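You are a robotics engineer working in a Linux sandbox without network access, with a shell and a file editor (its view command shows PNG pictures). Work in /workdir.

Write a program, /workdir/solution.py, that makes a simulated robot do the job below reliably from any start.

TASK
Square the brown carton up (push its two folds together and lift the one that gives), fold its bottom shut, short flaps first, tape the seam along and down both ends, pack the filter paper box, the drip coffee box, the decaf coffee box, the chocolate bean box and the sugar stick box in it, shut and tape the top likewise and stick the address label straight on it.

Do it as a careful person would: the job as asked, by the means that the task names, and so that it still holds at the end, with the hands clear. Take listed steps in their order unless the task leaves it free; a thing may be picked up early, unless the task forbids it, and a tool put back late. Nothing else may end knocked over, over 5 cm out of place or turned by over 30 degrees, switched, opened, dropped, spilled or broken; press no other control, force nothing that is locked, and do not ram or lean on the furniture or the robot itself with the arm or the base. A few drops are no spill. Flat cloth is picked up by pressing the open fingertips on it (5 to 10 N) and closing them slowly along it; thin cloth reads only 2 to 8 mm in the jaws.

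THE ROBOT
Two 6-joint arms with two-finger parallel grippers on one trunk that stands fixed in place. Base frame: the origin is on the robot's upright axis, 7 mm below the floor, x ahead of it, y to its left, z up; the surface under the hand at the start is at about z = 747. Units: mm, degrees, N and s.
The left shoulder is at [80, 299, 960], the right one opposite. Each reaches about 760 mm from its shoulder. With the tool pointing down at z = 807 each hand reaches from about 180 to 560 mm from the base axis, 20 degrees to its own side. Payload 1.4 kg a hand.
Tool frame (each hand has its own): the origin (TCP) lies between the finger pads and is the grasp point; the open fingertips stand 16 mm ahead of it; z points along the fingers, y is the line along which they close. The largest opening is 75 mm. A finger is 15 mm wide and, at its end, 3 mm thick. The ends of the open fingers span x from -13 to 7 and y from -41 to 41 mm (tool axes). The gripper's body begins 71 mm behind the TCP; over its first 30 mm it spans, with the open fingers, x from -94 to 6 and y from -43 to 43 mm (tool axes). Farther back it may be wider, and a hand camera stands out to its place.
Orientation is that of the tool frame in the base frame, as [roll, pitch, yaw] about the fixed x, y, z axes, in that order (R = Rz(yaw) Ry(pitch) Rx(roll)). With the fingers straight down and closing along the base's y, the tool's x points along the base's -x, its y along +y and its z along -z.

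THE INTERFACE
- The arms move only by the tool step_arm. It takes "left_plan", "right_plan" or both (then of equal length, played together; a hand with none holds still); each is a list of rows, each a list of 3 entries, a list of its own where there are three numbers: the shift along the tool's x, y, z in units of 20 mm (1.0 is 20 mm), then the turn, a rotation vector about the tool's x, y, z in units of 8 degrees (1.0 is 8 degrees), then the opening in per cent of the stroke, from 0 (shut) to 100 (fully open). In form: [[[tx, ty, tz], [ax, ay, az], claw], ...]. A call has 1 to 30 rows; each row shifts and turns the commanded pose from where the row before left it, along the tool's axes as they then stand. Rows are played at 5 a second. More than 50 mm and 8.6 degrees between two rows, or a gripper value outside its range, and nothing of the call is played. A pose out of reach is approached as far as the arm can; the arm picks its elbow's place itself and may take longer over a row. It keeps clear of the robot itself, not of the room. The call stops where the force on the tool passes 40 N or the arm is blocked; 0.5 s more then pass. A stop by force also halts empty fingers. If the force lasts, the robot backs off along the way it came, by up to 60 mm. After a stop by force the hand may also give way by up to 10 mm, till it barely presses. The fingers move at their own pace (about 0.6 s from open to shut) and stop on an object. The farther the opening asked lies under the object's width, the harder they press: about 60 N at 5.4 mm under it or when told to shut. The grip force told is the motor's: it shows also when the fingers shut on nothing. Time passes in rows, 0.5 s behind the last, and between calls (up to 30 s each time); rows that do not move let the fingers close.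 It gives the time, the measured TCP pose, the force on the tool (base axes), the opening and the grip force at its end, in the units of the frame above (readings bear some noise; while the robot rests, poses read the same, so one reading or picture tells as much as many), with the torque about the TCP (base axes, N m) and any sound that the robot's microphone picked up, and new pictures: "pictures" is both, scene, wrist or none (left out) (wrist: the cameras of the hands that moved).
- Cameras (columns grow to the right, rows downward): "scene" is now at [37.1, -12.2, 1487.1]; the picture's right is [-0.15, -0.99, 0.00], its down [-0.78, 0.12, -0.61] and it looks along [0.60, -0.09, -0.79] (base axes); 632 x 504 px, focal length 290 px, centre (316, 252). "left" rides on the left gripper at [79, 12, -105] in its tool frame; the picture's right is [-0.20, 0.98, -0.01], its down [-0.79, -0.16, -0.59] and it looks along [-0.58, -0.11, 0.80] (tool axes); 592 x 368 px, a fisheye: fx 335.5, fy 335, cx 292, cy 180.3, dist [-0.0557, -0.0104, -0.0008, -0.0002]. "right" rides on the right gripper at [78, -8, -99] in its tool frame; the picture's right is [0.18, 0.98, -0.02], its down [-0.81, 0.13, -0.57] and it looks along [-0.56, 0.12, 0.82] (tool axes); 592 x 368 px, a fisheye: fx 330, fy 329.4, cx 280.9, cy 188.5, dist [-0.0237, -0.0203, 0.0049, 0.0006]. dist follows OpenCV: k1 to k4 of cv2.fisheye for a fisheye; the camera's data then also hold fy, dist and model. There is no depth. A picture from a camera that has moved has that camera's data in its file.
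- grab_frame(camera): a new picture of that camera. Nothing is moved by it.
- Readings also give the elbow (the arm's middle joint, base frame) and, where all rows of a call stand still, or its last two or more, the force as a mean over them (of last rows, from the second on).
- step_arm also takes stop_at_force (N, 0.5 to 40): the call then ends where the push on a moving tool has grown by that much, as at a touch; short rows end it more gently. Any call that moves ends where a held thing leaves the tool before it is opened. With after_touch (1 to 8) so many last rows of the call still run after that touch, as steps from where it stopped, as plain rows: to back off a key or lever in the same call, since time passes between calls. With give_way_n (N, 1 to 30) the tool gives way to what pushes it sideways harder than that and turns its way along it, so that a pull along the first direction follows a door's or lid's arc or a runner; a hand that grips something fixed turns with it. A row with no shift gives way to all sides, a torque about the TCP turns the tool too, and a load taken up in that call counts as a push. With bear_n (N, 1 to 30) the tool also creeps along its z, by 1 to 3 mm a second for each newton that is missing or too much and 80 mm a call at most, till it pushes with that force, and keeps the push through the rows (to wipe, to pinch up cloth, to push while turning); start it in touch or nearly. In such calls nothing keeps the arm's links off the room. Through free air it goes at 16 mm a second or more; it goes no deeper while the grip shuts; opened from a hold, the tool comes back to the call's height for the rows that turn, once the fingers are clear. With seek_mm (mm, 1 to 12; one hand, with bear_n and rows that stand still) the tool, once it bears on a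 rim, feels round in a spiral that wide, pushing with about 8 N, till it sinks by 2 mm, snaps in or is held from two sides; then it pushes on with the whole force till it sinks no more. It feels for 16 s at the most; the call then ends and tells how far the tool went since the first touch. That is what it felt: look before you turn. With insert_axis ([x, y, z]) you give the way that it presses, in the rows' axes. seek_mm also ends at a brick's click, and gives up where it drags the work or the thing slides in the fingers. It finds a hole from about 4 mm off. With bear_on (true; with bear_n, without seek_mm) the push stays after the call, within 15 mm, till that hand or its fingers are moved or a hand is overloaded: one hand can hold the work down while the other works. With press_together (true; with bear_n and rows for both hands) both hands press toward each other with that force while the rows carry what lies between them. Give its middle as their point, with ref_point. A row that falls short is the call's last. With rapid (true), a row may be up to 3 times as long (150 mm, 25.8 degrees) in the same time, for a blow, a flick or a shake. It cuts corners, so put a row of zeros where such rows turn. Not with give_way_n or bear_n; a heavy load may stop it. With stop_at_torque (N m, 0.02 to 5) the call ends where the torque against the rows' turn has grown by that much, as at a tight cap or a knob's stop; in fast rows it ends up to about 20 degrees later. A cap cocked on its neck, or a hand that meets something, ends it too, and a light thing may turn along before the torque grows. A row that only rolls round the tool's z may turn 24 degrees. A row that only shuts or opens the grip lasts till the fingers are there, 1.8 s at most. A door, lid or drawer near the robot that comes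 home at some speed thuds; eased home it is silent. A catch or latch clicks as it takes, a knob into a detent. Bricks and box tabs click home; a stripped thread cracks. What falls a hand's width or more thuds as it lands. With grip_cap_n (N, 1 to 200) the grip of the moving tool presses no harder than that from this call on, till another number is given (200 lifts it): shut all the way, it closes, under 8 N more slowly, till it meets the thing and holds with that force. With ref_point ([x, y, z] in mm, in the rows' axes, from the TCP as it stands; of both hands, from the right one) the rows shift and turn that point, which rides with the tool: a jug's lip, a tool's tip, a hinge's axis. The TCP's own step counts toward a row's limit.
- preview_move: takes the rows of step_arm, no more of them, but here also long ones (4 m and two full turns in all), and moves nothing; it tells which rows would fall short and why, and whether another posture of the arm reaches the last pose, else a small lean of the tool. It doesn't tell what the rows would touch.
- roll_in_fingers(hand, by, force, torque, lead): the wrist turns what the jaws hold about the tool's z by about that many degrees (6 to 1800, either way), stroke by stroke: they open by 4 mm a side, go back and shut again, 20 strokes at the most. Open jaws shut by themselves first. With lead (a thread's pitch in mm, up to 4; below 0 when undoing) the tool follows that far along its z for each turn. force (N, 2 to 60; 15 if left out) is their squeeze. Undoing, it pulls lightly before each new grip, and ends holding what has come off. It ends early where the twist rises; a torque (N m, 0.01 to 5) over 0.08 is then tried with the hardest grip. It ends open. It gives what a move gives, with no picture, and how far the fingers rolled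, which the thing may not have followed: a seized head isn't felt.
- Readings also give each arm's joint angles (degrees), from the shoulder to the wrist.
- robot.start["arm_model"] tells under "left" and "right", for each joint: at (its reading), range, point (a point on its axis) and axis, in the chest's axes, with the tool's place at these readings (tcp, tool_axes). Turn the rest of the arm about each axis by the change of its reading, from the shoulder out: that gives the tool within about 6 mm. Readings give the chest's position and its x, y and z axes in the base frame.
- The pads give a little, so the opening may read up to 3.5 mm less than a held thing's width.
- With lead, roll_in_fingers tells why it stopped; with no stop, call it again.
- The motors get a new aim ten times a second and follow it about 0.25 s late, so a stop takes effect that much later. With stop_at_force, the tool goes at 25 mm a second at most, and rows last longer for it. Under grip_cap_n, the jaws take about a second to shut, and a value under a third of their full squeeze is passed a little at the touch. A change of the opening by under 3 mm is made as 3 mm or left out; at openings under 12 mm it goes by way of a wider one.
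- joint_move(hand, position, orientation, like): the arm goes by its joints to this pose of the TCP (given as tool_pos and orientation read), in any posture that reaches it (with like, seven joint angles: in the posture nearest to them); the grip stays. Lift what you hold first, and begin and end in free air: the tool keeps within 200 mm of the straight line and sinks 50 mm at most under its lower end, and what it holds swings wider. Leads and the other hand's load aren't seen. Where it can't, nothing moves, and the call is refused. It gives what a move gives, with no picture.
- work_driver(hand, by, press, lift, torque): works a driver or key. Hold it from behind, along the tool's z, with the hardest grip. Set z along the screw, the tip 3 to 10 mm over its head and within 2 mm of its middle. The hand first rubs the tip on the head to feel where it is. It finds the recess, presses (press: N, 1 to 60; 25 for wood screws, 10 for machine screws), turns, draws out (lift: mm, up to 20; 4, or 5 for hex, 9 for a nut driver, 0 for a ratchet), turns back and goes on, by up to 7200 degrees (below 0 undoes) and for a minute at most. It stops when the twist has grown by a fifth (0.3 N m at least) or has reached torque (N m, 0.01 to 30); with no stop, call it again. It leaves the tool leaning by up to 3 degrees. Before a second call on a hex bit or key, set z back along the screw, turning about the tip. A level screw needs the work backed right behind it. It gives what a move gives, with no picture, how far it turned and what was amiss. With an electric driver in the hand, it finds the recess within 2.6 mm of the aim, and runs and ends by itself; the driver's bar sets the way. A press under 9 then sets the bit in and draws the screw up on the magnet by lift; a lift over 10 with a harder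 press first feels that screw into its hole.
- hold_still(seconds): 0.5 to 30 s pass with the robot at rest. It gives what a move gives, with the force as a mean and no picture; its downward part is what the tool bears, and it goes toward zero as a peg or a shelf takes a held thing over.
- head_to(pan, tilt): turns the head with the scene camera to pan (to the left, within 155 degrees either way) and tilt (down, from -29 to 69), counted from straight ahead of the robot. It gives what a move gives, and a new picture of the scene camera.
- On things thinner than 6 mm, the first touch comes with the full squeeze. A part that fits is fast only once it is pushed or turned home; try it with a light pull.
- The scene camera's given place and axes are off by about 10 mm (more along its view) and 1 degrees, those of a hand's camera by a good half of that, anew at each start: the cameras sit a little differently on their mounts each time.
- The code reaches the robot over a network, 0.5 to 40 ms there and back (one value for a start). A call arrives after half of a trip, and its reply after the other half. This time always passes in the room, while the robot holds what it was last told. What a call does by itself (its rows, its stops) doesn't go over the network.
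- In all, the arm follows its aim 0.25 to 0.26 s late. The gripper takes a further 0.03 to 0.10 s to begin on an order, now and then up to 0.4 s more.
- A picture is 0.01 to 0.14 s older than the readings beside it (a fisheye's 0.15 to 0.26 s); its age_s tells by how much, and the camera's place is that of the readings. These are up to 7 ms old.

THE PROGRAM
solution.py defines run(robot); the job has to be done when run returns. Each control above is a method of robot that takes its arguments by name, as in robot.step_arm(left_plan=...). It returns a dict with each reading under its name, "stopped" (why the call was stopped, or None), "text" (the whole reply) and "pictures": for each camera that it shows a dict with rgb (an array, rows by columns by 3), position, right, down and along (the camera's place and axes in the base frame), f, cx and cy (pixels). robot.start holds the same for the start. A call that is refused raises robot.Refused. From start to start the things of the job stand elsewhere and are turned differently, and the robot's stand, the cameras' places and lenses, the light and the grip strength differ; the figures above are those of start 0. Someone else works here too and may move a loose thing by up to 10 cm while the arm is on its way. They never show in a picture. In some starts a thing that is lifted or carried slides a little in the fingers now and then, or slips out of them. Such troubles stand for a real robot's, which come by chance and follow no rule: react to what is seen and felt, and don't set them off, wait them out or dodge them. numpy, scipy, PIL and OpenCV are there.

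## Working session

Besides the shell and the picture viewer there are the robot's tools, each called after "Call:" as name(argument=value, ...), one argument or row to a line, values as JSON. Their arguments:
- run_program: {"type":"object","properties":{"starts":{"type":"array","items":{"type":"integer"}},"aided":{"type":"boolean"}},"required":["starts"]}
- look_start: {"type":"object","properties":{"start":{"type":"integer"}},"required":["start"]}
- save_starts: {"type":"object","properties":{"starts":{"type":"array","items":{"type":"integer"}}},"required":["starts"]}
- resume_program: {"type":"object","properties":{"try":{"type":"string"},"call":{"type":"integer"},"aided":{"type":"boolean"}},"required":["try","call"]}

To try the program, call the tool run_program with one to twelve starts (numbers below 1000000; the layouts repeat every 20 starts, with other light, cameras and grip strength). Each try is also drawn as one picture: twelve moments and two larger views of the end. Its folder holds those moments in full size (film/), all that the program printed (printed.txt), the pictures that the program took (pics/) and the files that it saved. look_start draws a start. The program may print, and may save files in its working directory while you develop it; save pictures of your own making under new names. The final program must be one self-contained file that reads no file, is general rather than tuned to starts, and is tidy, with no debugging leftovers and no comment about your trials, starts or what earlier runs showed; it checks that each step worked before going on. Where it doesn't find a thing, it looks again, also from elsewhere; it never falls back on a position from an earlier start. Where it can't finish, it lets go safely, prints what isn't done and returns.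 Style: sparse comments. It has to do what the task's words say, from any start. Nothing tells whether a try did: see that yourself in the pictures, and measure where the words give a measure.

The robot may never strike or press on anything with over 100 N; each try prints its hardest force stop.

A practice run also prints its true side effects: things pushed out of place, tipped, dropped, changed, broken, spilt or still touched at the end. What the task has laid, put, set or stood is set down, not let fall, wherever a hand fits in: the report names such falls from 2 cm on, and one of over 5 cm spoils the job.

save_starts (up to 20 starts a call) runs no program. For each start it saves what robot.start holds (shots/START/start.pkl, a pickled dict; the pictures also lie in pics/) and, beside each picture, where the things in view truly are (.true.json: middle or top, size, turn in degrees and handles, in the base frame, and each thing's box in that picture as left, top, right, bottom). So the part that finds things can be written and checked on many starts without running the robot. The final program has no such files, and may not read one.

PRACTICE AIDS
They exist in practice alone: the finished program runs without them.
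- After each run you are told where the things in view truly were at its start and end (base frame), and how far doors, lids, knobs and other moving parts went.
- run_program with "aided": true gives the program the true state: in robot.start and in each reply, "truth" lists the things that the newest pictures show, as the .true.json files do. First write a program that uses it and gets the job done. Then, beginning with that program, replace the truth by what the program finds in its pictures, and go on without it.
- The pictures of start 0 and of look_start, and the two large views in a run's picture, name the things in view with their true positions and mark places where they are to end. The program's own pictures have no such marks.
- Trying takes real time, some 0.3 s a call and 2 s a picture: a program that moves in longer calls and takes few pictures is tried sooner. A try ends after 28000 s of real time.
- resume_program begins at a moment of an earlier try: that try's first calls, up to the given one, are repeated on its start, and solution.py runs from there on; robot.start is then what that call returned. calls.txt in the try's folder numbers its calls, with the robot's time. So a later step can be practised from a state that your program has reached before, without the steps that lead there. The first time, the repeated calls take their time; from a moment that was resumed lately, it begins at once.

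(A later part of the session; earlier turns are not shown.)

```bash
cd /workdir && cat src/move.py src/fold.py
```

```text
BENCH = (462, 135, -2)


def spot(cell, x, y, yaw=0):
    return pose((x, y, cell.table), rz(yaw))


def together(cell, stages, **kw):
    return cell.move({h: [stage[h] for stage in stages] for h in HANDS}, **kw)


def set_carton(cell, carton):
    cell.carton, cell.blocks["carton"] = carton, [carton.block]


def slide_path(cell, goal):
    """Places on the way to goal: the fingertips skid across the walls, so the carton only turns or goes endways."""
    carton, start = cell.carton, cell.carton.place
    shift = goal[:3, 3] - start[:3, 3]
    balls = moved(inv(start), carton.block.balls(25))
    balls, solids = balls[balls[:, 2] < 45], cell.solids("carton", "table")

    def places(v):
        bend = start[:3, 3] + rz(v[0]) @ vec(0, v[1], 0)
        end = bend + rz(v[2])[:, 1] * np.dot(goal[:3, 3] - bend, rz(v[2])[:, 1])
        return [start, pose(start[:3, 3], rz(v[0])), pose(bend, rz(v[0])), pose(bend, rz(v[2])), pose(end, rz(v[2])),
                pose(end, goal[:3, :3])]

    def score(v):
        way = places(v)
        cost = sum(np.dot(gap(A, B), (0.05, 0.15)) for A, B in zip(way, way[1:])) + max(gap(way[-1], goal)[0] - 3, 0)
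        between = np.vstack([moved(blend(A, B, s), balls) for A, B in zip(way, way[1:]) for s in (0.5, 1)])
        stray = abs(way[2][1, 3] - 70) - max(90, abs(start[1, 3] - 70))
        return -cost - 4 * max(tight - solids.room(between), 0) - 2 * max(stray, 0)

    tight = min(10, solids.room(moved(start, balls)), solids.room(moved(goal, balls)))
    straight = np.clip(wrap(math.degrees(math.atan2(shift[1], shift[0])) - 90, 180), -30, 30)
    seeds = [(straight, 0, straight), (heading(start), 0, heading(goal))]
    return places(search(score, (-30, -200, -30), (30, 200, 30), samples=60, seeds=seeds)[1])


def slide_grip(cell, hand, path):
    s, height = side(hand), 100 if cell.carton.turns == 1 else 80
    balls, solids = hand_balls(68), cell.solids("carton")
    own = Solids([cell.carton.at(np.eye(4)).block])

    def grip(v):
        R = ry(-v[1]) @ axes(rx(-s * abs(v[0])) @ -UP, x=(0, v[0], 0))
        return tip((0, s * (LONG / 2 + 2), height), R)

    def score(v):
        H = grip(v)
        poses = [C @ H for C in path] + [C @ pose((0, 25 * s, 0)) @ H for C in (path[0], path[-1])]
        return min([5 * own.room(moved(H, balls[18:]))] + [ease(hand, T, balls, solids) for T in poses])

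    value, v = search(score, (-80, -10), (80, 30), enough=35, samples=40)
    if value < 2:
        raise Trouble("the %s hand cannot get at the carton's end" % hand)
    return grip(v)


def slide_carton(cell, goal, force=3):
    path = slide_path(cell, goal)
    grips = {h: slide_grip(cell, h, path) for h in HANDS}

    def stage(C, off=0, push=0):
        return {h: Goal(C @ pose((0, off * side(h), 0)) @ grips[h], 68, -push * side(h) * C[:3, 1]) for h in HANDS}

    for h in HANDS:
        cell.travel(h, stage(path[0], 25)[h].T, 68)
    fine = [blend(A, B, s) for A, B in zip(path, path[1:]) for s in np.linspace(0, 1, 2 + int(gap(A, B)[1] / 5))[1:]]
    together(cell, [stage(path[0]), stage(path[0], 0, force)] + [stage(C, 0, force) for C in fine], speed=50, dwell=2)
    together(cell, [stage(path[-1]), stage(path[-1], 25)], speed=50)
    set_carton(cell, cell.carton.at(path[-1]))


def roll_path(cell, before, after, steps, lift=14):
    """Poses of the carton's body on a quarter roll, just clear of the table."""
    corners = np.array([[x, 0, z] for x in (-WIDE / 2, WIDE / 2) for z in before.ends])
    way = [blend(before.body, after.body, s) for s in np.linspace(0, 1, steps + 1)]
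    return [before.body] + [raised(T, cell.table + lift - apply(T, corners)[:, 2].min()) for T in way] + [after.body]


def hug_way(hand, path, spin, most):
    """Tool poses that keep the open fingertips on an end wall, level enough not to skid."""
    flat = axes((0, -side(hand), 0), x=UP) @ rz(spin)
    free = np.minimum(vec(WIDE / 2 - 15, 0, HIGH / 2 - 14) - np.abs(flat[:, 1]) * 27, (64, 0, 25))
    touch = vec(0, side(hand) * LONG / 2, 0) + np.clip(path[0][2, :3] + path[-1][2, :3], -1, 1) * free
    corner = vec(7 if most < 0 else -3, 0, 16)
    way = []
    for K in path:
        R = K[:3, :3] @ flat
        rise = -R[2, 0] * np.sign(most)
        tilt = min(abs(most), math.degrees(math.asin(0.23 / max(rise, -2.5 * rise, 0.23))))
        way.append(pose(apply(K, touch), R @ ry(math.copysign(tilt, most))) @ pose(-corner))
    return way


def hug_grip(cell, hand, before, after):
    path, balls, solids = roll_path(cell, before, after, 4), hand_balls(50), cell.solids("carton")

    def score(v):
        way = hug_way(hand, path, *v)
        value = 45 - np.abs(np.diff([solve_arm(hand, T)[0] for T in way], axis=0)).max() / 2
        for T in [way[0] @ pose((0, 0, -18)), way[-1] @ pose((0, 0, -18))] + way:
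            value = min(value, ease(hand, T, balls, solids))
            if value < -110:
                break
        return value

    return search(score, (0, -35), (360, 24), enough=25, samples=120)


def roll_carton(cell, place, force=6):
    before, after = cell.carton, cell.carton.at(place, 1)
    path = roll_path(cell, before, after, 12)
    ways = {}
    for h in HANDS:
        value, v = hug_grip(cell, h, before, after)
        note('hug', h, round(value), v)
        if value < 2:
            raise Trouble("the %s hand cannot roll the carton here" % h)
        ways[h] = hug_way(h, path, *v)

    def stage(i, off=0, push=0):
        return {h: Goal(ways[h][i] @ pose((0, 0, -off)), 50, -push * side(h) * path[i][:3, 1]) for h in HANDS}

    for h in HANDS:
        cell.travel(h, stage(0, 18)[h].T, 50)
    together(cell, [stage(0), stage(0, 0, force)], speed=40, dwell=2)
    together(cell, [stage(i, 0, force) for i in range(1, len(path))], speed=60, dwell=3)
    together(cell, [stage(-1), stage(-1, 18)], speed=40)
    set_carton(cell, after)


def flap_way(hand, path, turns, across, tilt, slip):
    """Tool poses that pinch a short flap at the lying carton's near mouth; at the end it pivots in the fingers."""
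    point = ry(180 - 90 * turns) @ vec(across, side(hand) * (LONG - BOARD) / 2, HIGH / 2 + FLAP - 18)
    rolled = np.r_[0, np.linspace(0, 90, len(path) - 2), 90]
    return [K @ pose(point, ry(270 - 90 * turns - tilt - max(a + slip - 90, 0)) @ DOWN) for K, a in zip(path, rolled)]


def flap_grip(cell, hand, before, after):
    path, balls, solids = roll_path(cell, before, after, 4, 4), hand_balls(30), cell.solids("carton")

    def score(v):
        way = flap_way(hand, path, before.turns, *v)
        way += [way[i] @ pose((0, 0, -50)) for i in (0, -1)]
        return min([15] + [ease(hand, T, balls, solids) for T in way]) - v[2] / 3

    return search(score, (-20, 45, 0), (35, 88, 22), enough=14, samples=30)


def stand_carton(cell, place):
    before, after = cell.carton, cell.carton.at(place, 1)
    (value, v), hand = max(((flap_grip(cell, h, before, after), h) for h in HANDS), key=lambda o: o[0][0])
    note('stand', hand, round(value), v)
    if value < -4:
        raise Trouble("no hand can stand the carton up here")
    way = flap_way(hand, roll_path(cell, before, after, 12, 4), before.turns, *v)
    cell.travel(hand, way[0] @ pose((0, 0, -50)), 30)
    cell.go(hand, way[0], speed=60)
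    cell.settle(hand)
    cell.grip(hand, 0, grip_cap_n=15)
    cell.move({hand: way[1:11]}, speed=60)
    cell.move({hand: way[11:] + [Goal(way[-1], push=-5 * UP)]}, speed=40, dwell=2, grip_cap_n=6)
    show(cell, 'up', hand)
    cell.go(hand, way[-1])
    cell.grip(hand, 24)
    cell.go(hand, way[-1] @ pose((0, 0, -50)), speed=60)
    set_carton(cell, after)


def apart(stage, width=0):
    """The room between the two arms at these goals."""
    left, right = (arm_balls(h, solve_arm(h, stage[h].T)[0], hand_balls(width), whole=True) for h in HANDS)
    return Solids([], left).room(right)


def squaring_stage(flat, v, angle, force=0, off=0, dip=None):
    """Fingertips at the two folds when the carton has opened by angle; the right fold is the one that rises."""
    shift = v[0] * np.interp(angle, (30, 90), (0, 1))
    left = vec(v[1], LONG / 2 - 1.5 + shift + off, np.interp(angle, (20, 45), (0, 3)))
    right = vec(v[1], shift - LONG / 2 - off, 1) + rx(-angle) @ vec(0, -150, 0)
    push = force * flat[:3, :3] @ (unit(left - right) if dip is None else rx(-dip)[:, 1])
    leans = (rx(-35) @ ry(-v[2]) @ rz(v[3]),
             rx(np.interp(angle, (20, 90), (-18, v[4]))) @ ry(-np.interp(angle, (30, 135), v[5:7])) @ rz(v[7]))
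    return {h: Goal(flat @ tip(p, R @ DOWN), 0, f) for h, p, R, f in zip(HANDS, (left, right), leans, (-push * (1, 1, 0), push))}


def squaring_plan(cell, flat):
    solids, fist, others = cell.solids("carton", "table"), hand_balls(0), cell.solids("carton", "table", "trunk")
    usual = vec(np.clip(60 - flat[1, 3], -105, 0), 0, 10, 0, -35, 15, 25, 0)

    def score(v):
        stages = [squaring_stage(flat, v, 0, off=13)] + [squaring_stage(flat, v, a) for a in (45, 90, 136)]
        poses = [(h, s[h].T) for s in stages[:3] for h in HANDS] + [("right", stages[3]["right"].T)]
        poses += [(h, raised(stages[0][h].T, 50)) for h in HANDS]
        value = min([15, apart(stages[2]) - 30] + [ease(h, T, fist, solids) for h, T in poses])
        value = min(value, others.room(Carton(flat @ pose((0, v[0], 0))).block.balls(60)) - 20)
        return value - np.dot(np.abs(v - usual), (0.01, 0.08, 0.04, 0.02, 0.06, 0.04, 0.04, 0.04))

    return search(score, (-200, -25, -5, -30, -35, -5, 5, -30), (40, 25, 35, 30, -15, 35, 50, 30), 14.9, 40, [usual])


def square_up(cell, flat, force=26):
    value, v = squaring_plan(cell, flat)
    note('square', round(value), v.round())
    if value < -3:
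        raise Trouble("the hands cannot get at the carton's folds")
    start = squaring_stage(flat, v, 0, off=13)
    for h in HANDS:
        cell.travel(h, raised(start[h].T, 50), 0)
    cell.settle(*HANDS)
    cell.move({h: [g.T, Goal(g.T, push=-3 * UP)] for h, g in start.items()}, speed=60, dwell=2)
    floor = {h: cell.at(h)[2, 3] - start[h].T[2, 3] + (h == "right") for h in HANDS}
    note(floor)

    def stage(*a, **kw):
        goals = squaring_stage(flat, v, *a, **kw)
        for h in HANDS:
            goals[h].T = raised(goals[h].T, floor[h])
        return goals

    together(cell, [stage(*a) for a in ((0, 0), (0, 7), (10, 9), (10, force))], speed=30, dwell=2)
    show(cell, 'open')
    together(cell, [stage(*a) for a in ((15, force - 4), (22, force - 7), (30, 15), (45, 10), (60, 7), (75, 5), (90, 4))], speed=40)
    show(cell, '90')
    cell.move({"right": stage(95, 7, dip=72)["right"]}, dwell=2)
    cell.move({"left": [stage(90, off=3)["left"], raised(stage(90, off=30)["left"].T, 50)]}, speed=60)
    set_carton(cell, Carton(flat @ pose((0, v[0], 0))))
    cell.rest("left")
    cell.move({"right": [stage(*a, dip=75)["right"] for a in ((110, 6), (120, 5), (130, 4.5), (136, 4))]}, speed=40, dwell=15)
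    show(cell, 'over', 'right')
    back = [stage(*a, dip=75)["right"] for a in ((125, 2), (110, 1), (100, 0))]
    cell.move({"right": back + [raised(back[-1].T, 35)]}, speed=40)


def flap_stroke(cell, hand, bearing, touch, width, style, last, usual, low, high):
    """A function that gives the goal for pushing a flap at some angle; style(v, angle) turns the hand."""
    hinge, solids, balls = cell.carton.hinge(bearing), cell.solids("carton"), hand_balls(width)

    def goal(v, angle, force=0):
        face = hinge @ pose((0, 0, 0), ry(-angle))
        return Goal(tip(apply(face, touch), cell.carton.place[:3, :3] @ style(v, angle)), width, -force * face[:3, 0])

    def score(v):
        return min([25] + [ease(hand, goal(v, a).T, balls, solids) for a in np.linspace(-25, last, 5)]) - np.abs(v - usual).sum() / 10

    value, v = search(score, low, high, 24.9, 20, [usual])
    note('flap', bearing, round(value), v.round())
    if value < 0:
        raise Trouble("the %s hand cannot get at the carton's flap" % hand)
    return lambda *a: goal(v, *a)


def short_stroke(cell, hand, last):
    def style(v, angle):
        tilt = np.interp(angle, (0, 110, 170), (v[2], 35, 12))
        return ry(-v[0]) @ axes(rx(-side(hand) * tilt) @ -UP, x=(0, side(hand), 0)) @ rz(v[1])

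    return flap_stroke(cell, hand, 90 * side(hand), (6, 0, 55), 0, style, last, (12, 0, 55), (-5, -20, 40), (14, 20, 60))


def long_strokes(cell):
    def near(v, angle):
        return ry(-np.interp(angle, (50, 90), v)) @ DOWN

    def far(v, angle):
        return ry(np.interp(angle, (0, 90), v[:2])) @ axes(rx(-v[2]) @ -UP, x=(0, 1, 0)) @ rz(v[3])

    tilt = 75 if cell.carton.turns == 3 else 64
    return {"left": flap_stroke(cell, "left", 0, (5, -5, 58), 0, far, 92, (-8, 15, 50, 0), (-10, -5, 30, -30), (5, 20, 60, 30)),
            "right": flap_stroke(cell, "right", 180, (3, 0, 60), 60, near, 92, (tilt, 60), (55, 40), (80, 70))}


def push_flaps(cell, strokes, *steps, **kw):
    cell.move({h: [stroke(*step) for step in steps] for h, stroke in strokes.items()}, **kw)


def fold_short_flaps(cell, last):
    strokes = {h: short_stroke(cell, h, last) for h in HANDS}
    for h in HANDS:
        cell.travel(h, strokes[h](-22).T, 0)
    cell.settle(*HANDS)
    push_flaps(cell, strokes, (0,), *[(a, min(5, 1 + a / 25)) for a in np.linspace(15, last, 9)], speed=45, dwell=25)
    show(cell, 'short')
    push_flaps(cell, strokes, (last - 20, 2), *[(a,) for a in np.linspace(last - 45, -25, 5)], speed=70)


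def tuck_short_flaps(cell, near):
    """The short flaps spring up: the left hand's sloping edge holds both down till the near long flap covers them."""
    rim, solids, fist = cell.carton.rim, cell.solids("carton"), hand_balls(0)

    def sole(v, z):
        return rim @ pose((26, 0, z), rz(v[0]) @ ry(-v[1])) @ tip((0, -58, 0), axes(rx(-38.3) @ -UP, x=(0, -1, 0)))

    value, v = search(lambda v: min([20] + [ease("left", sole(v, z), fist, solids) for z in (0, 95)]) - np.abs(v).sum() / 4,
                      (-12, -5), (12, 8), 19.9, 20, [(0, 0)])
    note('sole', round(value), v)
    cell.travel("right", near(-22).T, 60)
    cell.travel("left", sole(v, 95), 0)
    cell.settle(*HANDS)
    cell.move({"left": [sole(v, 45), Goal(sole(v, 20), push=-3 * UP), Goal(sole(v, 0), push=-6 * UP)]}, speed=40, dwell=2)
    show(cell, 'sole')
    for angle, force in ((0, 0), (10, 3), (25, 4), (48, 4)):
        together(cell, [{"left": Goal(sole(v, 0), push=-6 * UP - 0.6 * force * rim[:3, 0]), "right": near(angle, force)}], speed=40, dwell=1)
        show(cell, 'near%d' % angle)
    cell.go("left", sole(v, 95), speed=60)
    show(cell, 'out')


def fold_flaps(cell):
    top = cell.carton.turns == 3
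    fold_short_flaps(cell, 102 if top else 170)
    strokes = long_strokes(cell)
    if top:
        near = strokes["right"]
        tuck_short_flaps(cell, near)
        strokes["right"] = lambda angle, force=4: near(max(angle, 48), force)
    else:
        cell.travel("right", strokes["right"](-22).T, 60)
    cell.travel("left", strokes["left"](-22).T, 0)
    push_flaps(cell, strokes, (0,), (10, 3), (25, 5), (45, 5), (70, 5), (92, 6), speed=40, dwell=25)
    show(cell, 'long')
    push_flaps(cell, long_strokes(cell), (70, 2), (45,), (15,), (-22,), speed=70)
```

```bash
cd /workdir && cat src/tape.py src/boxes.py
```

```text
GUN_GRIPS = {"right": pose((-47, -18, 0), ry(-15) @ DOWN), "left": pose((-74, -18, 0), ry(-7))}
STEADY = 14.0
MEETING = pose((350, -20, 1170), rz(-3) @ ry(15) @ rx(82))


def hold_gun(cell, hand, grip):
    cell.gun_grip = grip
    cell.hold(hand, moved(inv(grip), GUN_BALLS), GUN_WEIGHT, apply(inv(grip), GUN_MIDDLE))


def grip_gun(cell, hand):
    cell.settle(hand)
    cell.grip(hand, 0, grip_cap_n=200)
    if not 17 < cell.opening(hand) < 27:
        cell.grip(hand, 45)
        raise Trouble("the %s hand missed the tape gun's handle" % hand)


def pick_gun(cell):
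    T = find_gun(cell) @ GUN_GRIPS["right"]
    cell.travel("right", raised(T, 60), 45)
    cell.go("right", T, speed=60)
    grip_gun(cell, "right")
    hold_gun(cell, "right", GUN_GRIPS["right"])
    del cell.blocks["gun"]
    cell.go("right", raised(T, 100), speed=60)


def pass_gun(cell, giver, taker):
    cell.travel(giver, MEETING @ cell.gun_grip, speed=120)
    cell.settle(giver)
    cell.travel(taker, MEETING @ GUN_GRIPS[taker] @ pose((0, 0, -75)), 45)
    G = see_held_gun(cell, giver)
    cell.go(taker, G @ GUN_GRIPS[taker] @ pose((0, 0, -45)), speed=100)
    cell.go(taker, G @ GUN_GRIPS[taker], speed=40)
    grip_gun(cell, taker)
    cell.hold(giver)
    hold_gun(cell, taker, GUN_GRIPS[taker])
    cell.move({h: cell.aim(h) for h in HANDS}, dwell=1)
    cell.grip(giver, 45)
    cell.go(giver, pose(-70 * side(giver) * G[:3, 2]) @ cell.aim(giver), speed=60)
    hold_gun(cell, taker, inv(see_held_gun(cell, taker)) @ cell.at(taker))
    cell.rest(giver)


def return_gun(cell):
    T = cell.gun_home @ cell.gun_grip
    cell.travel("right", raised(T, 90), speed=120)
    cell.go("right", raised(T, 12), speed=60)
    cell.settle("right")
    cell.move({"right": [T, Goal(T, push=-5 * UP, at=cell.arms["right"].load[1])]}, speed=30, dwell=2)
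    cell.hold("right")
    cell.go("right", T)
    cell.grip("right", 45)
    cell.blocks["gun"] = gun_blocks(cell.gun_home)
    cell.go("right", raised(T, 70), speed=80)


class Roller:
    """Leads the tape gun's roller over the carton; s runs along the seam from its middle, z up from the lid."""

    def __init__(self, cell):
        self.cell, self.seam = cell, cell.carton.rim @ pose((0, 0, 0), rz(-90))
        self.nose = apply(inv(cell.gun_grip), ROLLER)
        self.drag, self.found = np.zeros(3), np.zeros(3)

    def tool(self, s, z, lean):
        return self.seam @ pose((s, 0, z), ry(lean) @ axes((0, 1, 0), x=-UP)) @ pose(-ROLLER) @ self.cell.gun_grip

    def goal(self, s, z, lean, push):
        return Goal(self.tool(s, z, lean), push=self.seam[:3, :3] @ push, at=self.nose)

    def lead(self, s, z, lean, press=(0, 0, 0), within=4):
        """Presses as asked, wherever the board proves to be; the other ways it adds pull till the roller is there."""
        free, T = np.equal(press, 0), self.tool(s, z, lean)
        self.drag[~free] = 0
        J = jacobian("left", solve_arm("left", T)[0])
        J = self.seam[:3, :3].T @ (J[:3] + np.cross(J[3:].T, T[:3, :3] @ self.nose / 1000).T)
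        give = (1000 * J / np.degrees(STIFFNESS) @ J.T)[np.ix_(free, free)]
        for _ in range(6):
            aim = vec(s, 0, z) + self.found
            self.cell.move({"left": self.goal(aim[0], aim[2], lean, press + self.drag)}, speed=40, dwell=1)
            error = aim - apply(inv(self.seam) @ self.cell.at("left"), self.nose)
            note((s, z), -error.round(), self.drag.round(1), self.found.round(), np.round(self.cell.last["left_force"]))
            self.found[~free] -= error[~free]
            if np.abs(self.found).max() > 22:
                break
            if np.abs(error[free]).max() >= within:
                self.drag[free] += np.clip(0.7 * np.linalg.solve(give, error[free]), -1.2, 1.2)
            elif np.abs(error[~free]).sum() < 3:
                return
        if np.abs(error).max() > within + 14 or np.abs(self.found).max() > 22:
            raise Trouble("the tape gun's roller has lost its way on the carton")

    def wall(self, s, heights, lean):
        """Rolls along an end wall, harder each time till the tape is heard to run."""
        for force in (4.5, 6.5, 8.5):
            before = self.cell.heard.count("rip")
            for z in heights:
                self.lead(s, z, lean, (-math.copysign(force, s), 0, 0), 6)
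            if self.cell.heard.count("rip") > before:
                return
        raise Trouble("the tape does not take on the carton's end")


def steadying_hold(cell, roller):
    """The gun's lean at the last wall, and where the right fingertips can bear on the lid across the left arm."""
    end, balls, options = LONG / 2 + ROLLER_RADIUS, cell.tool_balls("left"), []
    for lean in range(60, 101, 5):
        goals = [roller.goal(end + ds, z, lean, (f, 0, 0))
                 for ds, z, f in ((-21, 14, 0), (5, 14, 0), (0, -14, -5), (3, -48, -5))]
        value = min(ease("left", g.T, balls, cell.solids("carton")) for g in goals)
        if value > 8:
            real = [arm_balls("left", solve_arm("left", g.T)[0], balls[24:], whole=True) for g in goals]
            told = [arm_balls("left", cell.arms["left"].strained(g), PALM, whole=True) for g in goals]
            options.append((lean, 3 * value, Solids([], np.vstack(real)), Solids([], np.vstack(told))))
    if not options:
        raise Trouble("the tape gun cannot reach the carton's far end")
    rim, fist = cell.carton.rim, hand_balls(0)
    lid = Solids([Block(raised(rim, -50), (WIDE, LONG, 100))])

    def plan(v):
        return options[min(int(v[0]), len(options) - 1)], rim @ tip((v[1], v[2], 0), slant(*v[3:]))

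    def score(v):
        (_, value, real, told), T = plan(v)
        q, margin = solve_arm("right", T)
        if margin < 0:
            return margin - 100
        pressing = cell.arms["right"].strained(Goal(T, push=-STEADY * UP))
        return min(value, 10 * margin, 10 * lid.room(moved(T, fist[16:])),
                   real.room(arm_balls("right", q, fist, whole=True)) + 15,
                   *(told.room(arm_balls("right", p, PALM, whole=True)) for p in (q, pressing)))

    value, v = search(score, (0, -60, -80, -40, 0, -180), (len(options), 60, 90, 140, 70, 180), 50, 1500)
    note('steady', round(value), plan(v)[0][0], v)
    if value < 30:
        raise Trouble("the right hand cannot steady the carton")
    return plan(v)[0][0], plan(v)[1]


def hold_lid(cell, y, z, width, force=0):
    return Goal(cell.carton.rim @ tip((0, y, z), axes(rx(50) @ -UP, x=(0, -1, 0))), width, -force * UP)


def run_tape(cell):
    roller, end, top = Roller(cell), LONG / 2 + ROLLER_RADIUS, ROLLER_RADIUS
    lean, steady = steadying_hold(cell, roller)
    cell.travel("left", roller.tool(-end - 35, -48, 5), speed=120)
    cell.travel("right", hold_lid(cell, -40, 70, 70).T, 70)
    cell.move({"right": [hold_lid(cell, -40, *a) for a in ((40, 70), (25, 60, 8), (15, 50, 11), (3, 40, 18))]},
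              speed=30, dwell=3)
    cell.carton.flaps[cell.carton.turns // 2] = 90
    set_carton(cell, cell.carton)
    cell.heard.clear()
    roller.lead(-end - 5, -48, 5)
    roller.wall(-end, (-48, -30, -12), 5)
    roller.lead(-end - 2, -5, 10, within=10)
    roller.lead(-end - 1, top + 6, 20)
    roller.lead(-end + 17, top + 6, 25)
    for s in (-end + 17, -85, -60):
        roller.lead(s, top, 28, (0, 0, -6), 8)
    cell.move({"right": [hold_lid(cell, -40, 3, 40), hold_lid(cell, -70, 50, 40)]}, speed=50)
    cell.rest("right")
    for s, share in ((0, 0.3), (55, 0.65), (85, 1), (end - 21, 1)):
        roller.lead(s, top, 28 + share * (lean - 28), (0, 0, -5.5), 10 if s < 90 else 5)
    roller.lead(end - 21, top + 2, lean, within=10)
    cell.travel("right", raised(steady, 20), 0, speed=120)
    cell.move({"right": [steady, Goal(steady, push=-STEADY * UP)]}, speed=30, dwell=2)
    roller.lead(end + 5, top + 2, lean)
    roller.lead(end + 5, -10, lean)
    roller.wall(end, (-12, -30, -48), lean)
    note(len(cell.heard)); show(cell, 'wall')
    roller.lead(end + 6, -45, lean, within=8)
    cell.move({"right": [steady, raised(steady, 20)]}, speed=50)
    cell.rest("right")
    cell.move({"left": [roller.tool(end + 30, -40, 45), roller.tool(end + 60, -35, 10), roller.tool(end + 110, 0, 10)]},
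              speed=60)


# Across, along and above the table, in the carton: one at its left end, two side by side at its right, two on top.
SLOTS = dict(zip(BOXES, ((0, 53, 7), (33, -59, 7), (-33, -59, 7), (0, 45, 35), (0, -50, 47))))
SQUEEZE = dict(zip(BOXES, (11, 20, 20, 20, 20)))
WEIGHTS = dict(zip(BOXES, (0.5, 2, 2, 1.5, 1.2)))


def box_grip(size, along, pitch, flip=0):
    return pose((0, 0, 0), rz(180 * (flip > 0))) @ pose((along, 0, max(21 - size[2] / 2, size[2] / 2 - 13)), ry(-pitch) @ DOWN)


def way_in(carton, name, roll, side_mid, shift, lean_mid, lean_top):
    """Poses of a box from above the carton down to its slot."""
    (x, y, z), size = SLOTS[name], BOXES[name]
    z += size[2] / 2 + size[1] / 2 * abs(math.sin(math.radians(roll)))
    top = HIGH + FLAP + 28 + size[2] / 2
    marks, keys = (z + 15, (z + top) / 2, top), np.transpose([(x, y, roll), (side_mid, y + shift, lean_mid), (0, y + shift, lean_top)])
    steps = [[np.interp(h, marks, key) for key in keys] + [h] for h in np.r_[np.linspace(top, z + 15, 7), z]]
    return [carton.place @ pose((x, y, h), ry(-lean) @ rz(-90)) for x, y, lean, h in steps]


def packing_plan(cell, carton, name, reach=lambda along, pitch: np.inf):
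    size, balls = BOXES[name], hand_balls(BOXES[name][1] + 4)
    earlier = list(BOXES)[:list(BOXES).index(name)]
    packed = [Block(carton.place @ pose(vec(*SLOTS[n]) + BOXES[n][2] / 2 * UP, rz(90)), BOXES[n]) for n in earlier]
    solids, shaft = Solids(carton.shaft() + packed + cell.blocks["table"]), Solids(carton.shaft())
    corners = Block(np.eye(4), size).balls(200)

    def score(v):
        value, grip = reach(*v[:2]), box_grip(size, *v[:2])
        for B, slack, mouth in zip(way_in(carton, name, *v[2:])[::-1], (6, 6, 4, 2, 0, 0, 0, 0), (9, 9, 6, 3, 0, -3, -3, 0)):
            if value > -40:
                value = min(value, ease("left", B @ grip, balls, solids) + slack, shaft.room(moved(B, corners)) + mouth)
        return value - abs(v[2]) / 8 - abs(v[0]) * WEIGHTS[name] / 30

    x, end = SLOTS[name][0], size[0] / 2 - 11
    seeds = [(along, pitch, x / 3, x / 3, -SLOTS[name][1] / 7, 0, 10) for along, pitch in ((10, 42), (-25, 15), (end, -6))]
    value, v = search(score, (-end, -25, -16, -30, -15, -15, -15), (end, 48, 16, 30, 15, 15, 30), 14, 100, seeds)
    return value, v[:2], way_in(carton, name, *v[2:])


def canted(B, roll):
    """A box tipped on one long edge, as it is held when the hand leans to the side."""
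    return B @ pose((0, 0, 30 * abs(math.sin(math.radians(roll)))), rx(roll))


def grasp_ease(cell, hand, name, more=()):
    """A measure of how well the hand gets at this box when it lies at B."""
    size, solids = cell.blocks[name][0].size, Solids(cell.solids(name, "table").blocks + list(more))
    balls = hand_balls(size[1] + 18)

    def measure(B, along, pitch, flip, roll=0):
        T = canted(B, roll) @ box_grip(size, along, pitch, flip)
        value = ease(hand, T, balls, solids)
        return (value if value < -100 else min(value, ease(hand, raised(T, 50), balls, solids))) - abs(roll) / 4

    return measure


GRASPS = (-26, -25, -1, -12), (26, 48, 1, 12)


def best_grasp(measure, B):
    return search(lambda v: measure(B, *v), *GRASPS, 12, 80)


def take_box(cell, hand, name, along, pitch, flip, roll=0):
    size = cell.blocks[name][0].size
    grip = box_grip(size, along, pitch, flip)
    T = canted(cell.blocks[name][0].T, roll) @ grip
    cell.travel(hand, raised(T, 50), size[1] + 20)
    cell.settle(hand)
    cell.go(hand, raised(T, 2), speed=50)
    cell.dry_width = size[1]
    cell.grip(hand, 0, grip_cap_n=SQUEEZE[name])
    show(cell, 'grip', hand)
    if abs(cell.opening(hand) - size[1]) > 5:
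        let_go(cell, hand, size[1] + 20)
        raise Trouble("the %s hand missed the %s" % (hand, name))
    del cell.blocks[name]
    cell.hold(hand, Block(inv(grip), size).balls(), WEIGHTS[name], inv(grip)[:3, 3])
    cell.go(hand, raised(T, 50), speed=60)
    bstate(cell, name, cell.at(hand) @ inv(grip))
    return grip


def let_go(cell, hand, width):
    cell.hold(hand)
    cell.grip(hand, width)
    cell.go(hand, raised(cell.aim(hand), 50), speed=80)


def shift_box(cell, name, zone):
    """Sets a box down clear of the zone, where the left hand can take it as packing needs."""
    B, size, plans = cell.blocks[name][0].T, cell.blocks[name][0].size, []
    carton = Carton(spot(cell, *BENCH), 3)
    grasp, later = packing_plan(cell, carton, name)[1], grasp_ease(cell, "left", name, [carton.block])
    others, zone = cell.solids(name, "table"), Solids(zone)

    def place(v):
        return raised(spot(cell, *v[-3:]), size[2] / 2)

    def fit(v):
        outline = Block(place(v), size).balls(25)
        return min(others.room(outline) - 15, zone.room(outline) + 8, cell.inland(outline).min() - 5, later(place(v), *grasp, 0))

    spots = [(x, y, yaw) for x in range(240, 640, 50) for y in range(280, 640, 50) for yaw in range(-100, 101, 25)]
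    spots = sorted(spots, key=fit)[-40:]
    for hand in HANDS:
        measure = grasp_ease(cell, hand, name)

        def score(v):
            value = measure(B, *v[:4])
            return value if value < -100 else min(value + 6, measure(place(v), *v[:2], *v[4:6]), fit(v))

        value, first = best_grasp(measure, B)
        if value > -3:
            seeds = [np.r_[first, flip, 0, s] for s in spots for flip in (-1, 1)]
            plans.append(search(score, GRASPS[0] + (-1, -8, 200, 150, -130), GRASPS[1] + (1, 8, 660, 640, 130), 14, 0, seeds) + (hand,))
    value, v, hand = max(plans, key=lambda plan: plan[0], default=(-1, None, None))
    note('shift', name, hand, round(value), v)
    if value < 3:
        return False
    take_box(cell, hand, name, *v[:4])
    T = canted(place(v), v[5]) @ box_grip(size, *v[:2], v[4])
    cell.travel(hand, raised(T, 50), speed=150)
    cell.go(hand, T, speed=40, dwell=1)
    let_go(cell, hand, size[1] + 18)
    cell.blocks[name] = [Block(place(v), size)]
    bstate(cell, name, place(v))
    return True


def drag_plan(cell, hand, name, worth):
    """The best shift by worth(new pose) for a thing under the open fingertips, and the hand's pose on it."""
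    block, solids, balls = cell.blocks[name][0], cell.solids(name), hand_balls(26)
    outline, others = block.balls(25), cell.solids(name, "table")
    tight = min(12, others.room(outline) - 1)

    def grip(v):
        back = -unit((*v[:2], 1e-6)) * (block.size[1] / 2 - 12 if name in BOXES else 0)
        return tip(apply(block.T, (0, 0, block.size[2] / 2)) + back, slant(v[2], v[3], v[2])) @ pose((-7, 0, 0))

    def score(v):
        T, steps = grip(v), [pose((*v[:2] * s, 0)) for s in (0.1, 0.25, 0.5, 0.75, 1)]
        clear = min(others.room(moved(D, outline)) for D in steps) - tight
        clear = min([0, clear, cell.inland(moved(steps[-1], outline)).min() + 20]
                    + [ease(hand, raised(P, z), balls[8:], solids) - 8 for P in (T, steps[-1] @ T) for z in (0, 30)])
        return 10 * clear + worth(steps[-1] @ block.T) - np.hypot(*v[:2]) / 20 - v[3] / 30

    value, v = search(score, (-200, -150, -70, 5), (60, 280, 70, 56), samples=150)
    return value, grip(v), vec(*v[:2], 0)


def drag(cell, hand, name, T, shift, force):
    note('drag', name, hand, shift.round())
    cell.travel(hand, raised(T, 30), 26)
    cell.settle(hand)
    push = force * (0.2 * unit(shift) - UP)
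    end = pose(shift) @ T
    cell.move({hand: [T, Goal(T, push=-force * UP), Goal(T, push=push), Goal(end, push=push), end, raised(end, 30)]}, speed=40)
    cell.blocks[name] = [Block(pose(shift) @ b.T, b.size) for b in cell.blocks[name]]


def fetch_box(cell, name):
    """Draws a box that is out of reach, or hemmed in, to a better place."""
    block, others = cell.blocks[name][0], cell.solids(name, "table")

    def worth(B):
        far = np.hypot(*(B[:2, 3] - (60, 300)))
        return -max(far - 490, 260 - far, 0) + 2 * min(others.room(Block(B, block.size).balls(25)) - 30, 0)

    value, T, shift = drag_plan(cell, "left", name, worth)
    if value < worth(block.T) + 10:
        return False
    drag(cell, "left", name, T, shift, SQUEEZE[name])
    return True


def clear_boxes(cell, zone):
    """Moves the boxes out of the zone, and those that the standing carton would put out of reach."""
    standing = [Carton(spot(cell, *BENCH), 3).block]

    def in_the_way(name):
        return Solids(zone).room(cell.blocks[name][0].balls(25)) < -8

    def awkward(name):
        return best_grasp(grasp_ease(cell, "left", name, standing), cell.blocks[name][0].T)[0] < 3

    for _ in range(16):
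        see_boxes(cell)
        waiting = sorted((n for n in BOXES if in_the_way(n) or awkward(n)), key=lambda n: cell.blocks[n][0].T[0, 3])
        if not any(shift_box(cell, n, zone) for n in waiting) and not any(fetch_box(cell, n) for n in waiting):
            break
    note('left', [(n, in_the_way(n)) for n in waiting])


def pack_box(cell, name):
    best = packing_plan(cell, cell.carton, name)[0]
    for attempt in range(3):
        see_boxes(cell)
        B, measure = cell.blocks[name][0].T, grasp_ease(cell, "left", name)
        value, grasp, way = packing_plan(cell, cell.carton, name, lambda *g: 2 + max(measure(B, *g, flip) for flip in (-1, 1)))
        note('pack', name, round(best), grasp, round(value))
        if value > best - 2.5:
            break
        shift_box(cell, name, []) or fetch_box(cell, name)
    take_box(cell, "left", name, *grasp, max((-1, 1), key=lambda flip: measure(B, *grasp, flip)))
    grip = box_grip(BOXES[name], *grasp)
    cell.travel("left", way[0] @ grip, speed=150)
    cell.settle("left")
    cell.move({"left": [B @ grip for B in way[1:]]}, speed=50, dwell=1)
    show(cell, 'in', 'left')
    cell.hold("left")
    cell.grip("left", BOXES[name][1] + 7)
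    cell.move({"left": [B @ grip for B in way[-2::-1]]}, speed=70)
    cell.packed.append(name)
    see_carton(cell)
    bstate(cell, name, cell.carton.place)
```

```bash
cd /workdir && sed -n '/^def fit_calibration/,$p' src/calib.py | tail -48; cat exp/common.py mk.sh; cat exp/e41.py
```

```text
    def footing(h, x):
        return pose(foot(h)) @ nudge(np.r_[x[part[h]][12:], 0] + (0, 0, 0, 0, -0.6, 0)) @ pose(-foot(h))

    def camera(h, q, x):
        return footing(h, x) @ chain(h, q + x[part[h]][6:12])[-1] @ mounts[h] @ nudge(x[part[h]])

    def poses(x):
        return [v.given @ nudge(x) if v.camera == "scene" else camera(v.camera, q, x) for v, q in zip(views, bent)]

    def fingertips(x):
        out = [np.zeros(1)]
        for h in HANDS:
            if tips[h] is not None:
                eye = copy.copy(own[h][0])
                eye.T = mounts[h] @ nudge(x[part[h]])
                out.append((eye.project(FINGERTIPS) - tips[h]).ravel())
        return np.concatenate(out)

    spread = np.array([6, 6, 10, 0.7, 0.7, 0.7] + [4, 4, 7, 0.7, 0.7, 0.7, 0.4, 0.4, 0.4, 2, 2, 2, 10, 4, 3, 0.3, 0.4] * 2)
    x, cameras, points, miss = bundle_adjust(feature_tracks(views), poses, fingertips, spread)
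    if miss > 1.0:
        raise Trouble("the cameras' pictures do not agree")
    for h in HANDS:
        rig.arms[h].mount = mounts[h] @ nudge(x[part[h]])
        FOOTING[h], ZERO[h] = footing(h, x), x[part[h]][6:12]
        rig.arms[h].sent = FOOTING[h] @ rig.arms[h].sent
    for v, T in zip(views, cameras):
        v.T = T
    rig.head = inv(views[-1].given) @ views[-1].T
    note("calibration", x, "miss", miss, "tips", fingertips(x), len(points))
    return points


def survey(rig):
    """Pictures from many postures, for calibrating the joints' zeros and the cameras' mounts."""
    for h in HANDS:
        rig.go(h, chain(h, vec(*PARK))[-1], STROKE, joints=True, speed=200)
    views = []
    for pan, tilt in ((25, 45), (-25, 45), (0, 56)):
        rig.call("head_to", pan=pan, tilt=tilt)
        views.append(rig.look("scene"))
    for h in HANDS:
        for q in SURVEY:
            rig.go(h, chain(h, vec(*q))[-1], joints=True, speed=200, dwell=2)
            views.insert(0, rig.look(h))
        rig.go(h, chain(h, vec(*PARK))[-1], joints=True, speed=200)
    return views

import os, sys, json, pickle, re, traceback
np.set_printoptions(precision=1,suppress=True,linewidth=200)
START=int(re.search(r'start(\d+)',os.getcwd()).group(1)) if 'start' in os.getcwd() else -1
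DRY='DRY' in os.environ
LOG=open('log.txt','w')
def note(*a):
    print(*a,file=LOG,flush=True)
KNOWN={}
def truth(r):
    T={t['name']:t for t in r.get('truth',[])}
    KNOWN.update(T)
    return T
def cstate(r):
    T=truth(r);s=''
    if 'brown carton' in T: c=T['brown carton'];s+='C%s y%g t%g '%(np.array(c['centre']).astype(int),c['yaw'],c['tilt'])
    for n,t in sorted(T.items()):
        if 'now' in t and abs(t['now'])>2.5 and 'carton' in n and not n.endswith('t wall'): s+=''.join(w[0] for w in n.split()[2:])+'=%.0f '%t['now']
    return s
def show(R,tag,hands=HANDS):
    r=R.last
    s='%s t=%.0f '%(tag,r['time_s'])
    for h in ([hands] if isinstance(hands,str) else hands):
        s+='%s%s e%s F%s o%.0f '%(h[0],R.at(h)[:3,3].round().astype(int),(R.at(h)[:3,3]-R.aim(h)[:3,3]).round().astype(int),np.array(r[h+'_force']).round().astype(int),r[h+'_opening'])
    note(re.sub(r'\[ +','[',re.sub(r' +',' ',s)),cstate(R.call('grab_frame',camera='scene')))
_call=Rig.call
NCALL=[0]
def call(self,name,**kw):
    r=_call(self,name,**kw);NCALL[0]+=1;truth(r)
    if DRY: self.heard+=['rip','snap']
    extra=[l for l in r['text'].split('\n') if l and not re.match(r'(time_s|left_|right_|chest|head pan|left joints|right joints|stops so|stopped)',l) and 'mean' not in l and 'picture' not in l.lower()]
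    if (extra or r['stopped']) and name!='grab_frame': note('  !call',NCALL[0],(r['stopped'] or '')[:90],*[e.replace('approached as far as the arm can','')[:130] for e in extra])
    return r
Rig.call=call
def away(robot): robot.head_to(pan=150,tilt=-20)
def checkpoint(R,name,**extra):
    os.makedirs('/workdir/ck',exist_ok=True)
    import __main__
    d={k:v for k,v in R.__dict__.items() if k not in('robot','last')}
    def flat(o):
        if isinstance(o,dict): return {k:flat(v) for k,v in o.items()}
        if isinstance(o,list): return [flat(v) for v in o]
        if type(o).__name__ in globals() and hasattr(o,'__dict__'): return ('@',type(o).__name__,flat(o.__dict__))
        return o
    pickle.dump(dict(cal=(ZERO,FOOTING),cell=flat(d),known=KNOWN,n=NCALL[0],start=START,extra=extra),open('/workdir/ck/%s%s.pkl'%(name,'_dry'*DRY),'wb'))
    note('CK',name,os.path.basename(os.getcwd()),'call',NCALL[0])
def resumed(robot,name):
    global START
    d=pickle.load(open('/workdir/ck/%s.pkl'%name,'rb'))
    def back(o):
        if isinstance(o,dict): return {k:back(v) for k,v in o.items()}
        if isinstance(o,list): return [back(v) for v in o]
        if isinstance(o,tuple) and len(o)==3 and isinstance(o[0],str) and o[0]=='@':
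            c=globals()[o[1]];x=c.__new__(c);x.__dict__.update(back(o[2]));return x
        return o
    R=Cell.__new__(Cell);R.robot=robot;R.last=robot.start;R.heard=[]
    KNOWN.update(d['known']);NCALL[0]=d['n'];START=d['start']
    R.__dict__.update(back(d['cell']))
    if 'cal' in d: ZERO.update(d['cal'][0]);FOOTING.update(d['cal'][1])
    else:
        c=pickle.load(open('/workdir/cal/%d.pkl'%START,'rb'));R.head=c['head']
        for h in HANDS: ZERO[h],R.arms[h].mount,FOOTING[h]=c[h];R.arms[h].sent=FOOTING[h]@R.arms[h].sent
    if DRY:
        for h in HANDS: robot.put(h,R.arms[h].sent[:3,3],Rotation.from_matrix(R.arms[h].sent[:3,:3]));robot.r[h+'_opening']=R.arms[h].width
        R.last=dict(robot.r)
    return R,d['extra']
OFF=vec(-4,4,-4)
def tpose(n):
    t=KNOWN[n];return pose(np.array(t['centre'])+OFF,rz(t['yaw']))
def true_world(R):
    R.table=min(t['foot_top_z'][0] for n,t in KNOWN.items() if 'foot_top_z' in t and 'box' in n)+OFF[2]
    R.blocks['table']=[Block(pose((600,0,R.table-50)),(1400,3000,100))]
    for n,t in KNOWN.items():
        if n.endswith('box'): R.blocks[n]=[Block(tpose(n),t['size'])]
    R.gun_home=tpose('red tape gun');R.blocks['gun']=gun_blocks(R.gun_home)
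    R.blocks['feeder']=[Block(tpose('address label')@pose((0,20,-37)),(120,145,75))]
if 'find_gun' not in globals():
    def find_gun(R): R.look('scene');return tpose('red tape gun') if not DRY else R.gun_home
if 'see_held_gun' not in globals():
    def see_held_gun(R,h): R.look('scene');return R.at(h)@inv(R.gun_grip)
def true_carton(R):
    T=truth(R.call('grab_frame',camera='scene'));c=lambda n:np.array(T['brown carton'+n]['centre'])+OFF
    if DRY: return
    yaw=wrap(T['brown carton']['yaw']+90,180)
    p=(c('')+c(' back wall'))/2 if 'brown carton back wall' in T else c('')-rz(yaw)@ry(90*R.carton.turns+90)@vec(77,3,0)
    P=spot(R,p[0],p[1],yaw);D=inv(R.carton.place)@P
    note('carton',p[:2],yaw,'off',D[:2,3],round(heading(D)),'tilt',T['brown carton']['tilt']);set_carton(R,R.carton.at(P))
if 'see_carton' not in globals(): see_carton=true_carton
if 'see_box' not in globals():
    def see_box(R,name):
        if not DRY:
            if name not in truth(R.call('grab_frame',camera='scene')) and name not in truth(R.call('grab_frame',camera='left')): note('unseen',name)
            R.blocks[name]=[Block(tpose(name),BOXES[name])]
        return R.blocks[name][0].T
def bstate(R,name,F):
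    R.call('grab_frame',camera='left');t=KNOWN[name];D=inv(F)@tpose(name);note('   ',name[:5],D[:3,3].round(),round(wrap(heading(D),180)),'tilt',t['tilt'])
if DRY:
    Rig.at=lambda s,h:s.aim(h)
    Rig.joints=lambda s,h:s.arms[h].q
    Rig.opening=lambda s,h:s.arms[h].width or getattr(s,'dry_width',22)
def calibrated(robot):
    R=Cell(robot);truth(robot.start);R.packed=[]
    d=pickle.load(open('/workdir/cal/%d.pkl'%START,'rb'));R.head=d['head']
    for h in HANDS: ZERO[h],R.arms[h].mount,FOOTING[h]=d[h];R.arms[h].sent=FOOTING[h]@R.arms[h].sent
    for h in HANDS: R.go(h, chain(h, vec(*PARK))[-1], STROKE, joints=True, speed=200)
    K=json.load(open('/workdir/cal/%d_truth.json'%(START%20)))
    KNOWN.update({t['name']:t for t in K} if isinstance(K,list) else K)
    R.call('head_to',pan=0,tilt=56);true_world(R)
    k=KNOWN['brown carton inside'];R.flat=pose((*(k['top'][:2]+OFF[:2]),R.table),rz(k['yaw']+90))@pose((44.5,0,0))
    R.blocks['carton']=[Block(R.flat@pose((0,-75,6)),(253,372,12))]
    return R
if 'see_boxes' not in globals():
    def see_boxes(R):
        if not DRY:
            R.rest();T=truth(R.call('grab_frame',camera='scene'))
            for n in BOXES:
                if n in T and n not in R.packed: R.blocks[n]=[Block(tpose(n),BOXES[n])]
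#!/bin/bash
cd /workdir; cat $(for f in $(cat src/ORDER); do echo src/$f.py; done) exp/common.py exp/$1.py > solution.py; python3 -m py_compile solution.py; python3 dry.py $2; date +%H:%M
def run(robot):
    R,x=resumed(robot,'h5');R.rest();true_carton(R);R.packed=[];R.edges=np.array([[-1,0,200],[0,1,-560],[1,0,-760.]])
    stand_carton(R,spot(R,415,60,0));true_carton(R)
    clear_boxes(R,[Block(spot(R,375,90),(450,480,200))])
    slide_carton(R,spot(R,*BENCH));true_carton(R)
    checkpoint(R,'q0')
    for n in BOXES: pack_box(R,n)
    checkpoint(R,'q1')
    fold_flaps(R);R.rest();true_carton(R);show(R,'end')
    checkpoint(R,'q2')
    away(robot)
```

```bash
cd /workdir && cat dry.py; cat exp/e36.py; ls runs | tail -8; ls runs/061_start0 runs/061_start0/pics | head -20; ls runs/056_start0/pics/*.png | wc -l; grep -h "carton \[" runs/0{52,56,58,61}_start0/log.txt | head -30; grep -rh "left the tool\|leaves" runs/*/log.txt | head -3
```

```text
import sys,os,pickle,json,runpy,traceback,numpy as np
from scipy.spatial.transform import Rotation as Ro
n=int(sys.argv[1]) if len(sys.argv)>1 else 0
os.makedirs(f'/tmp/dry_start{n}',exist_ok=True);os.chdir(f'/tmp/dry_start{n}');os.environ['DRY']='1'
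class Dry:
    class Refused(Exception): pass
    def __init__(s):
        s.start=pickle.load(open(f'/workdir/shots/{n%20}/start.pkl','rb'));s.start['stopped']=None
        s.r=dict(s.start,text='');s.dry=True
    def put(s,h,p,R): s.r[h+'_tool_pos']=p;s.r[h+'_orientation']=R.as_euler('xyz',degrees=True)
    def step_arm(s,**kw):
        for h in ('left','right'):
            if h+'_plan' in kw:
                p=np.array(s.r[h+'_tool_pos'],float);R=Ro.from_euler('xyz',s.r[h+'_orientation'],degrees=True)
                for t,a,w in kw[h+'_plan']:
                    p=p+R.apply(np.array(t)*20);R=R*Ro.from_rotvec(np.array(a)*8,degrees=True)
                s.put(h,p,R);s.r[h+'_opening']=w*0.75;k=len(kw[h+'_plan'])
        s.r['time_s']+=0.5+k/5
        return dict(s.r)
    def __getattr__(s,name): return lambda **kw: dict(s.r)
try: runpy.run_path('/workdir/solution.py')['run'](Dry());print('dry ok')
except Exception: print(''.join(traceback.format_exc().splitlines(True)[-9:])[-1200:])
os.system('grep -v -e "t=" -e "^(" log.txt | tail -12 | cut -c1-200; tail -1 log.txt | cut -c1-60')
def run(robot):
    R,x=resumed(robot,'h1')
    run_tape(R)
    checkpoint(R,'h2')
    pass_gun(R,'left','right');return_gun(R);R.rest();true_carton(R)
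    note(KNOWN['red tape gun'],R.gun_home[:3,3]-OFF)
    checkpoint(R,'h3')
    slide_carton(R,spot(R,440,65,4));true_carton(R)
    checkpoint(R,'h4')
    roll_carton(R,spot(R,475,65,4));true_carton(R);show(R,'r2')
    checkpoint(R,'h5')
    R.rest();stand_carton(R,spot(R,420,65,0));true_carton(R);show(R,'r3')
    checkpoint(R,'h6')
    away(robot)
059_start0
059_start1
059_start15
059_start5
060_start15
061_start0
062_start0
062_start15
runs/061_start0:
calls.txt
film
film.png
log.txt
pics
printed.txt
solution.py

runs/061_start0/pics:
246_scene.json
246_scene.png
249_scene.json
249_scene.png
259_scene.json
259_scene.png
263_scene.json
263_scene.png
265_scene.json
265_scene.png
17
carton [459.  131.5] 1.0 off [11.9 -3.7] 2
carton [493.5  59. ] 5.0 off [18.  -7.3] 1
carton [445.   59.5] -3.0 off [25.  -5.5] -3
carton [494.3  59. ] 5.0 off [ 0.8 -0.1] 0 tilt 180
carton [454.  56.] -3.0 off [39. -4.] -3 tilt 90
carton [457.5  54. ] -3.0 off [ 3.6 -1.8] 0 tilt 90
carton [458.   52.5] -3.0 off [ 0.6 -1.5] 0 tilt 90
carton [458.   54.5] -3.0 off [-0.1  2. ] 0 tilt 90
carton [458.   54.5] -3.0 off [0. 0.] 0 tilt 90
carton [458.   54.5] -3.0 off [0. 0.] 0 tilt 90
carton [494.3  59. ] 5.0 off [ 0.8 -0.1] 0 tilt 180
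carton [437.5  55.5] -3.0 off [22.5 -4.5] -3 tilt 90
carton [482. 130.] -5.0 off [23.1 -4.8] -3 tilt 90
carton [482. 130.] -5.0 off [0. 0.] 0 tilt 90
carton [490.5 113.5] 0.0 off [  9.9 -15.7] 5 tilt 90
carton [490.5 111.5] -1.0 off [ 0. -2.] -1 tilt 90
  !call 352 stopped in row 4 (left hand): the held thing left the tool; the commanded pose is now the 
```

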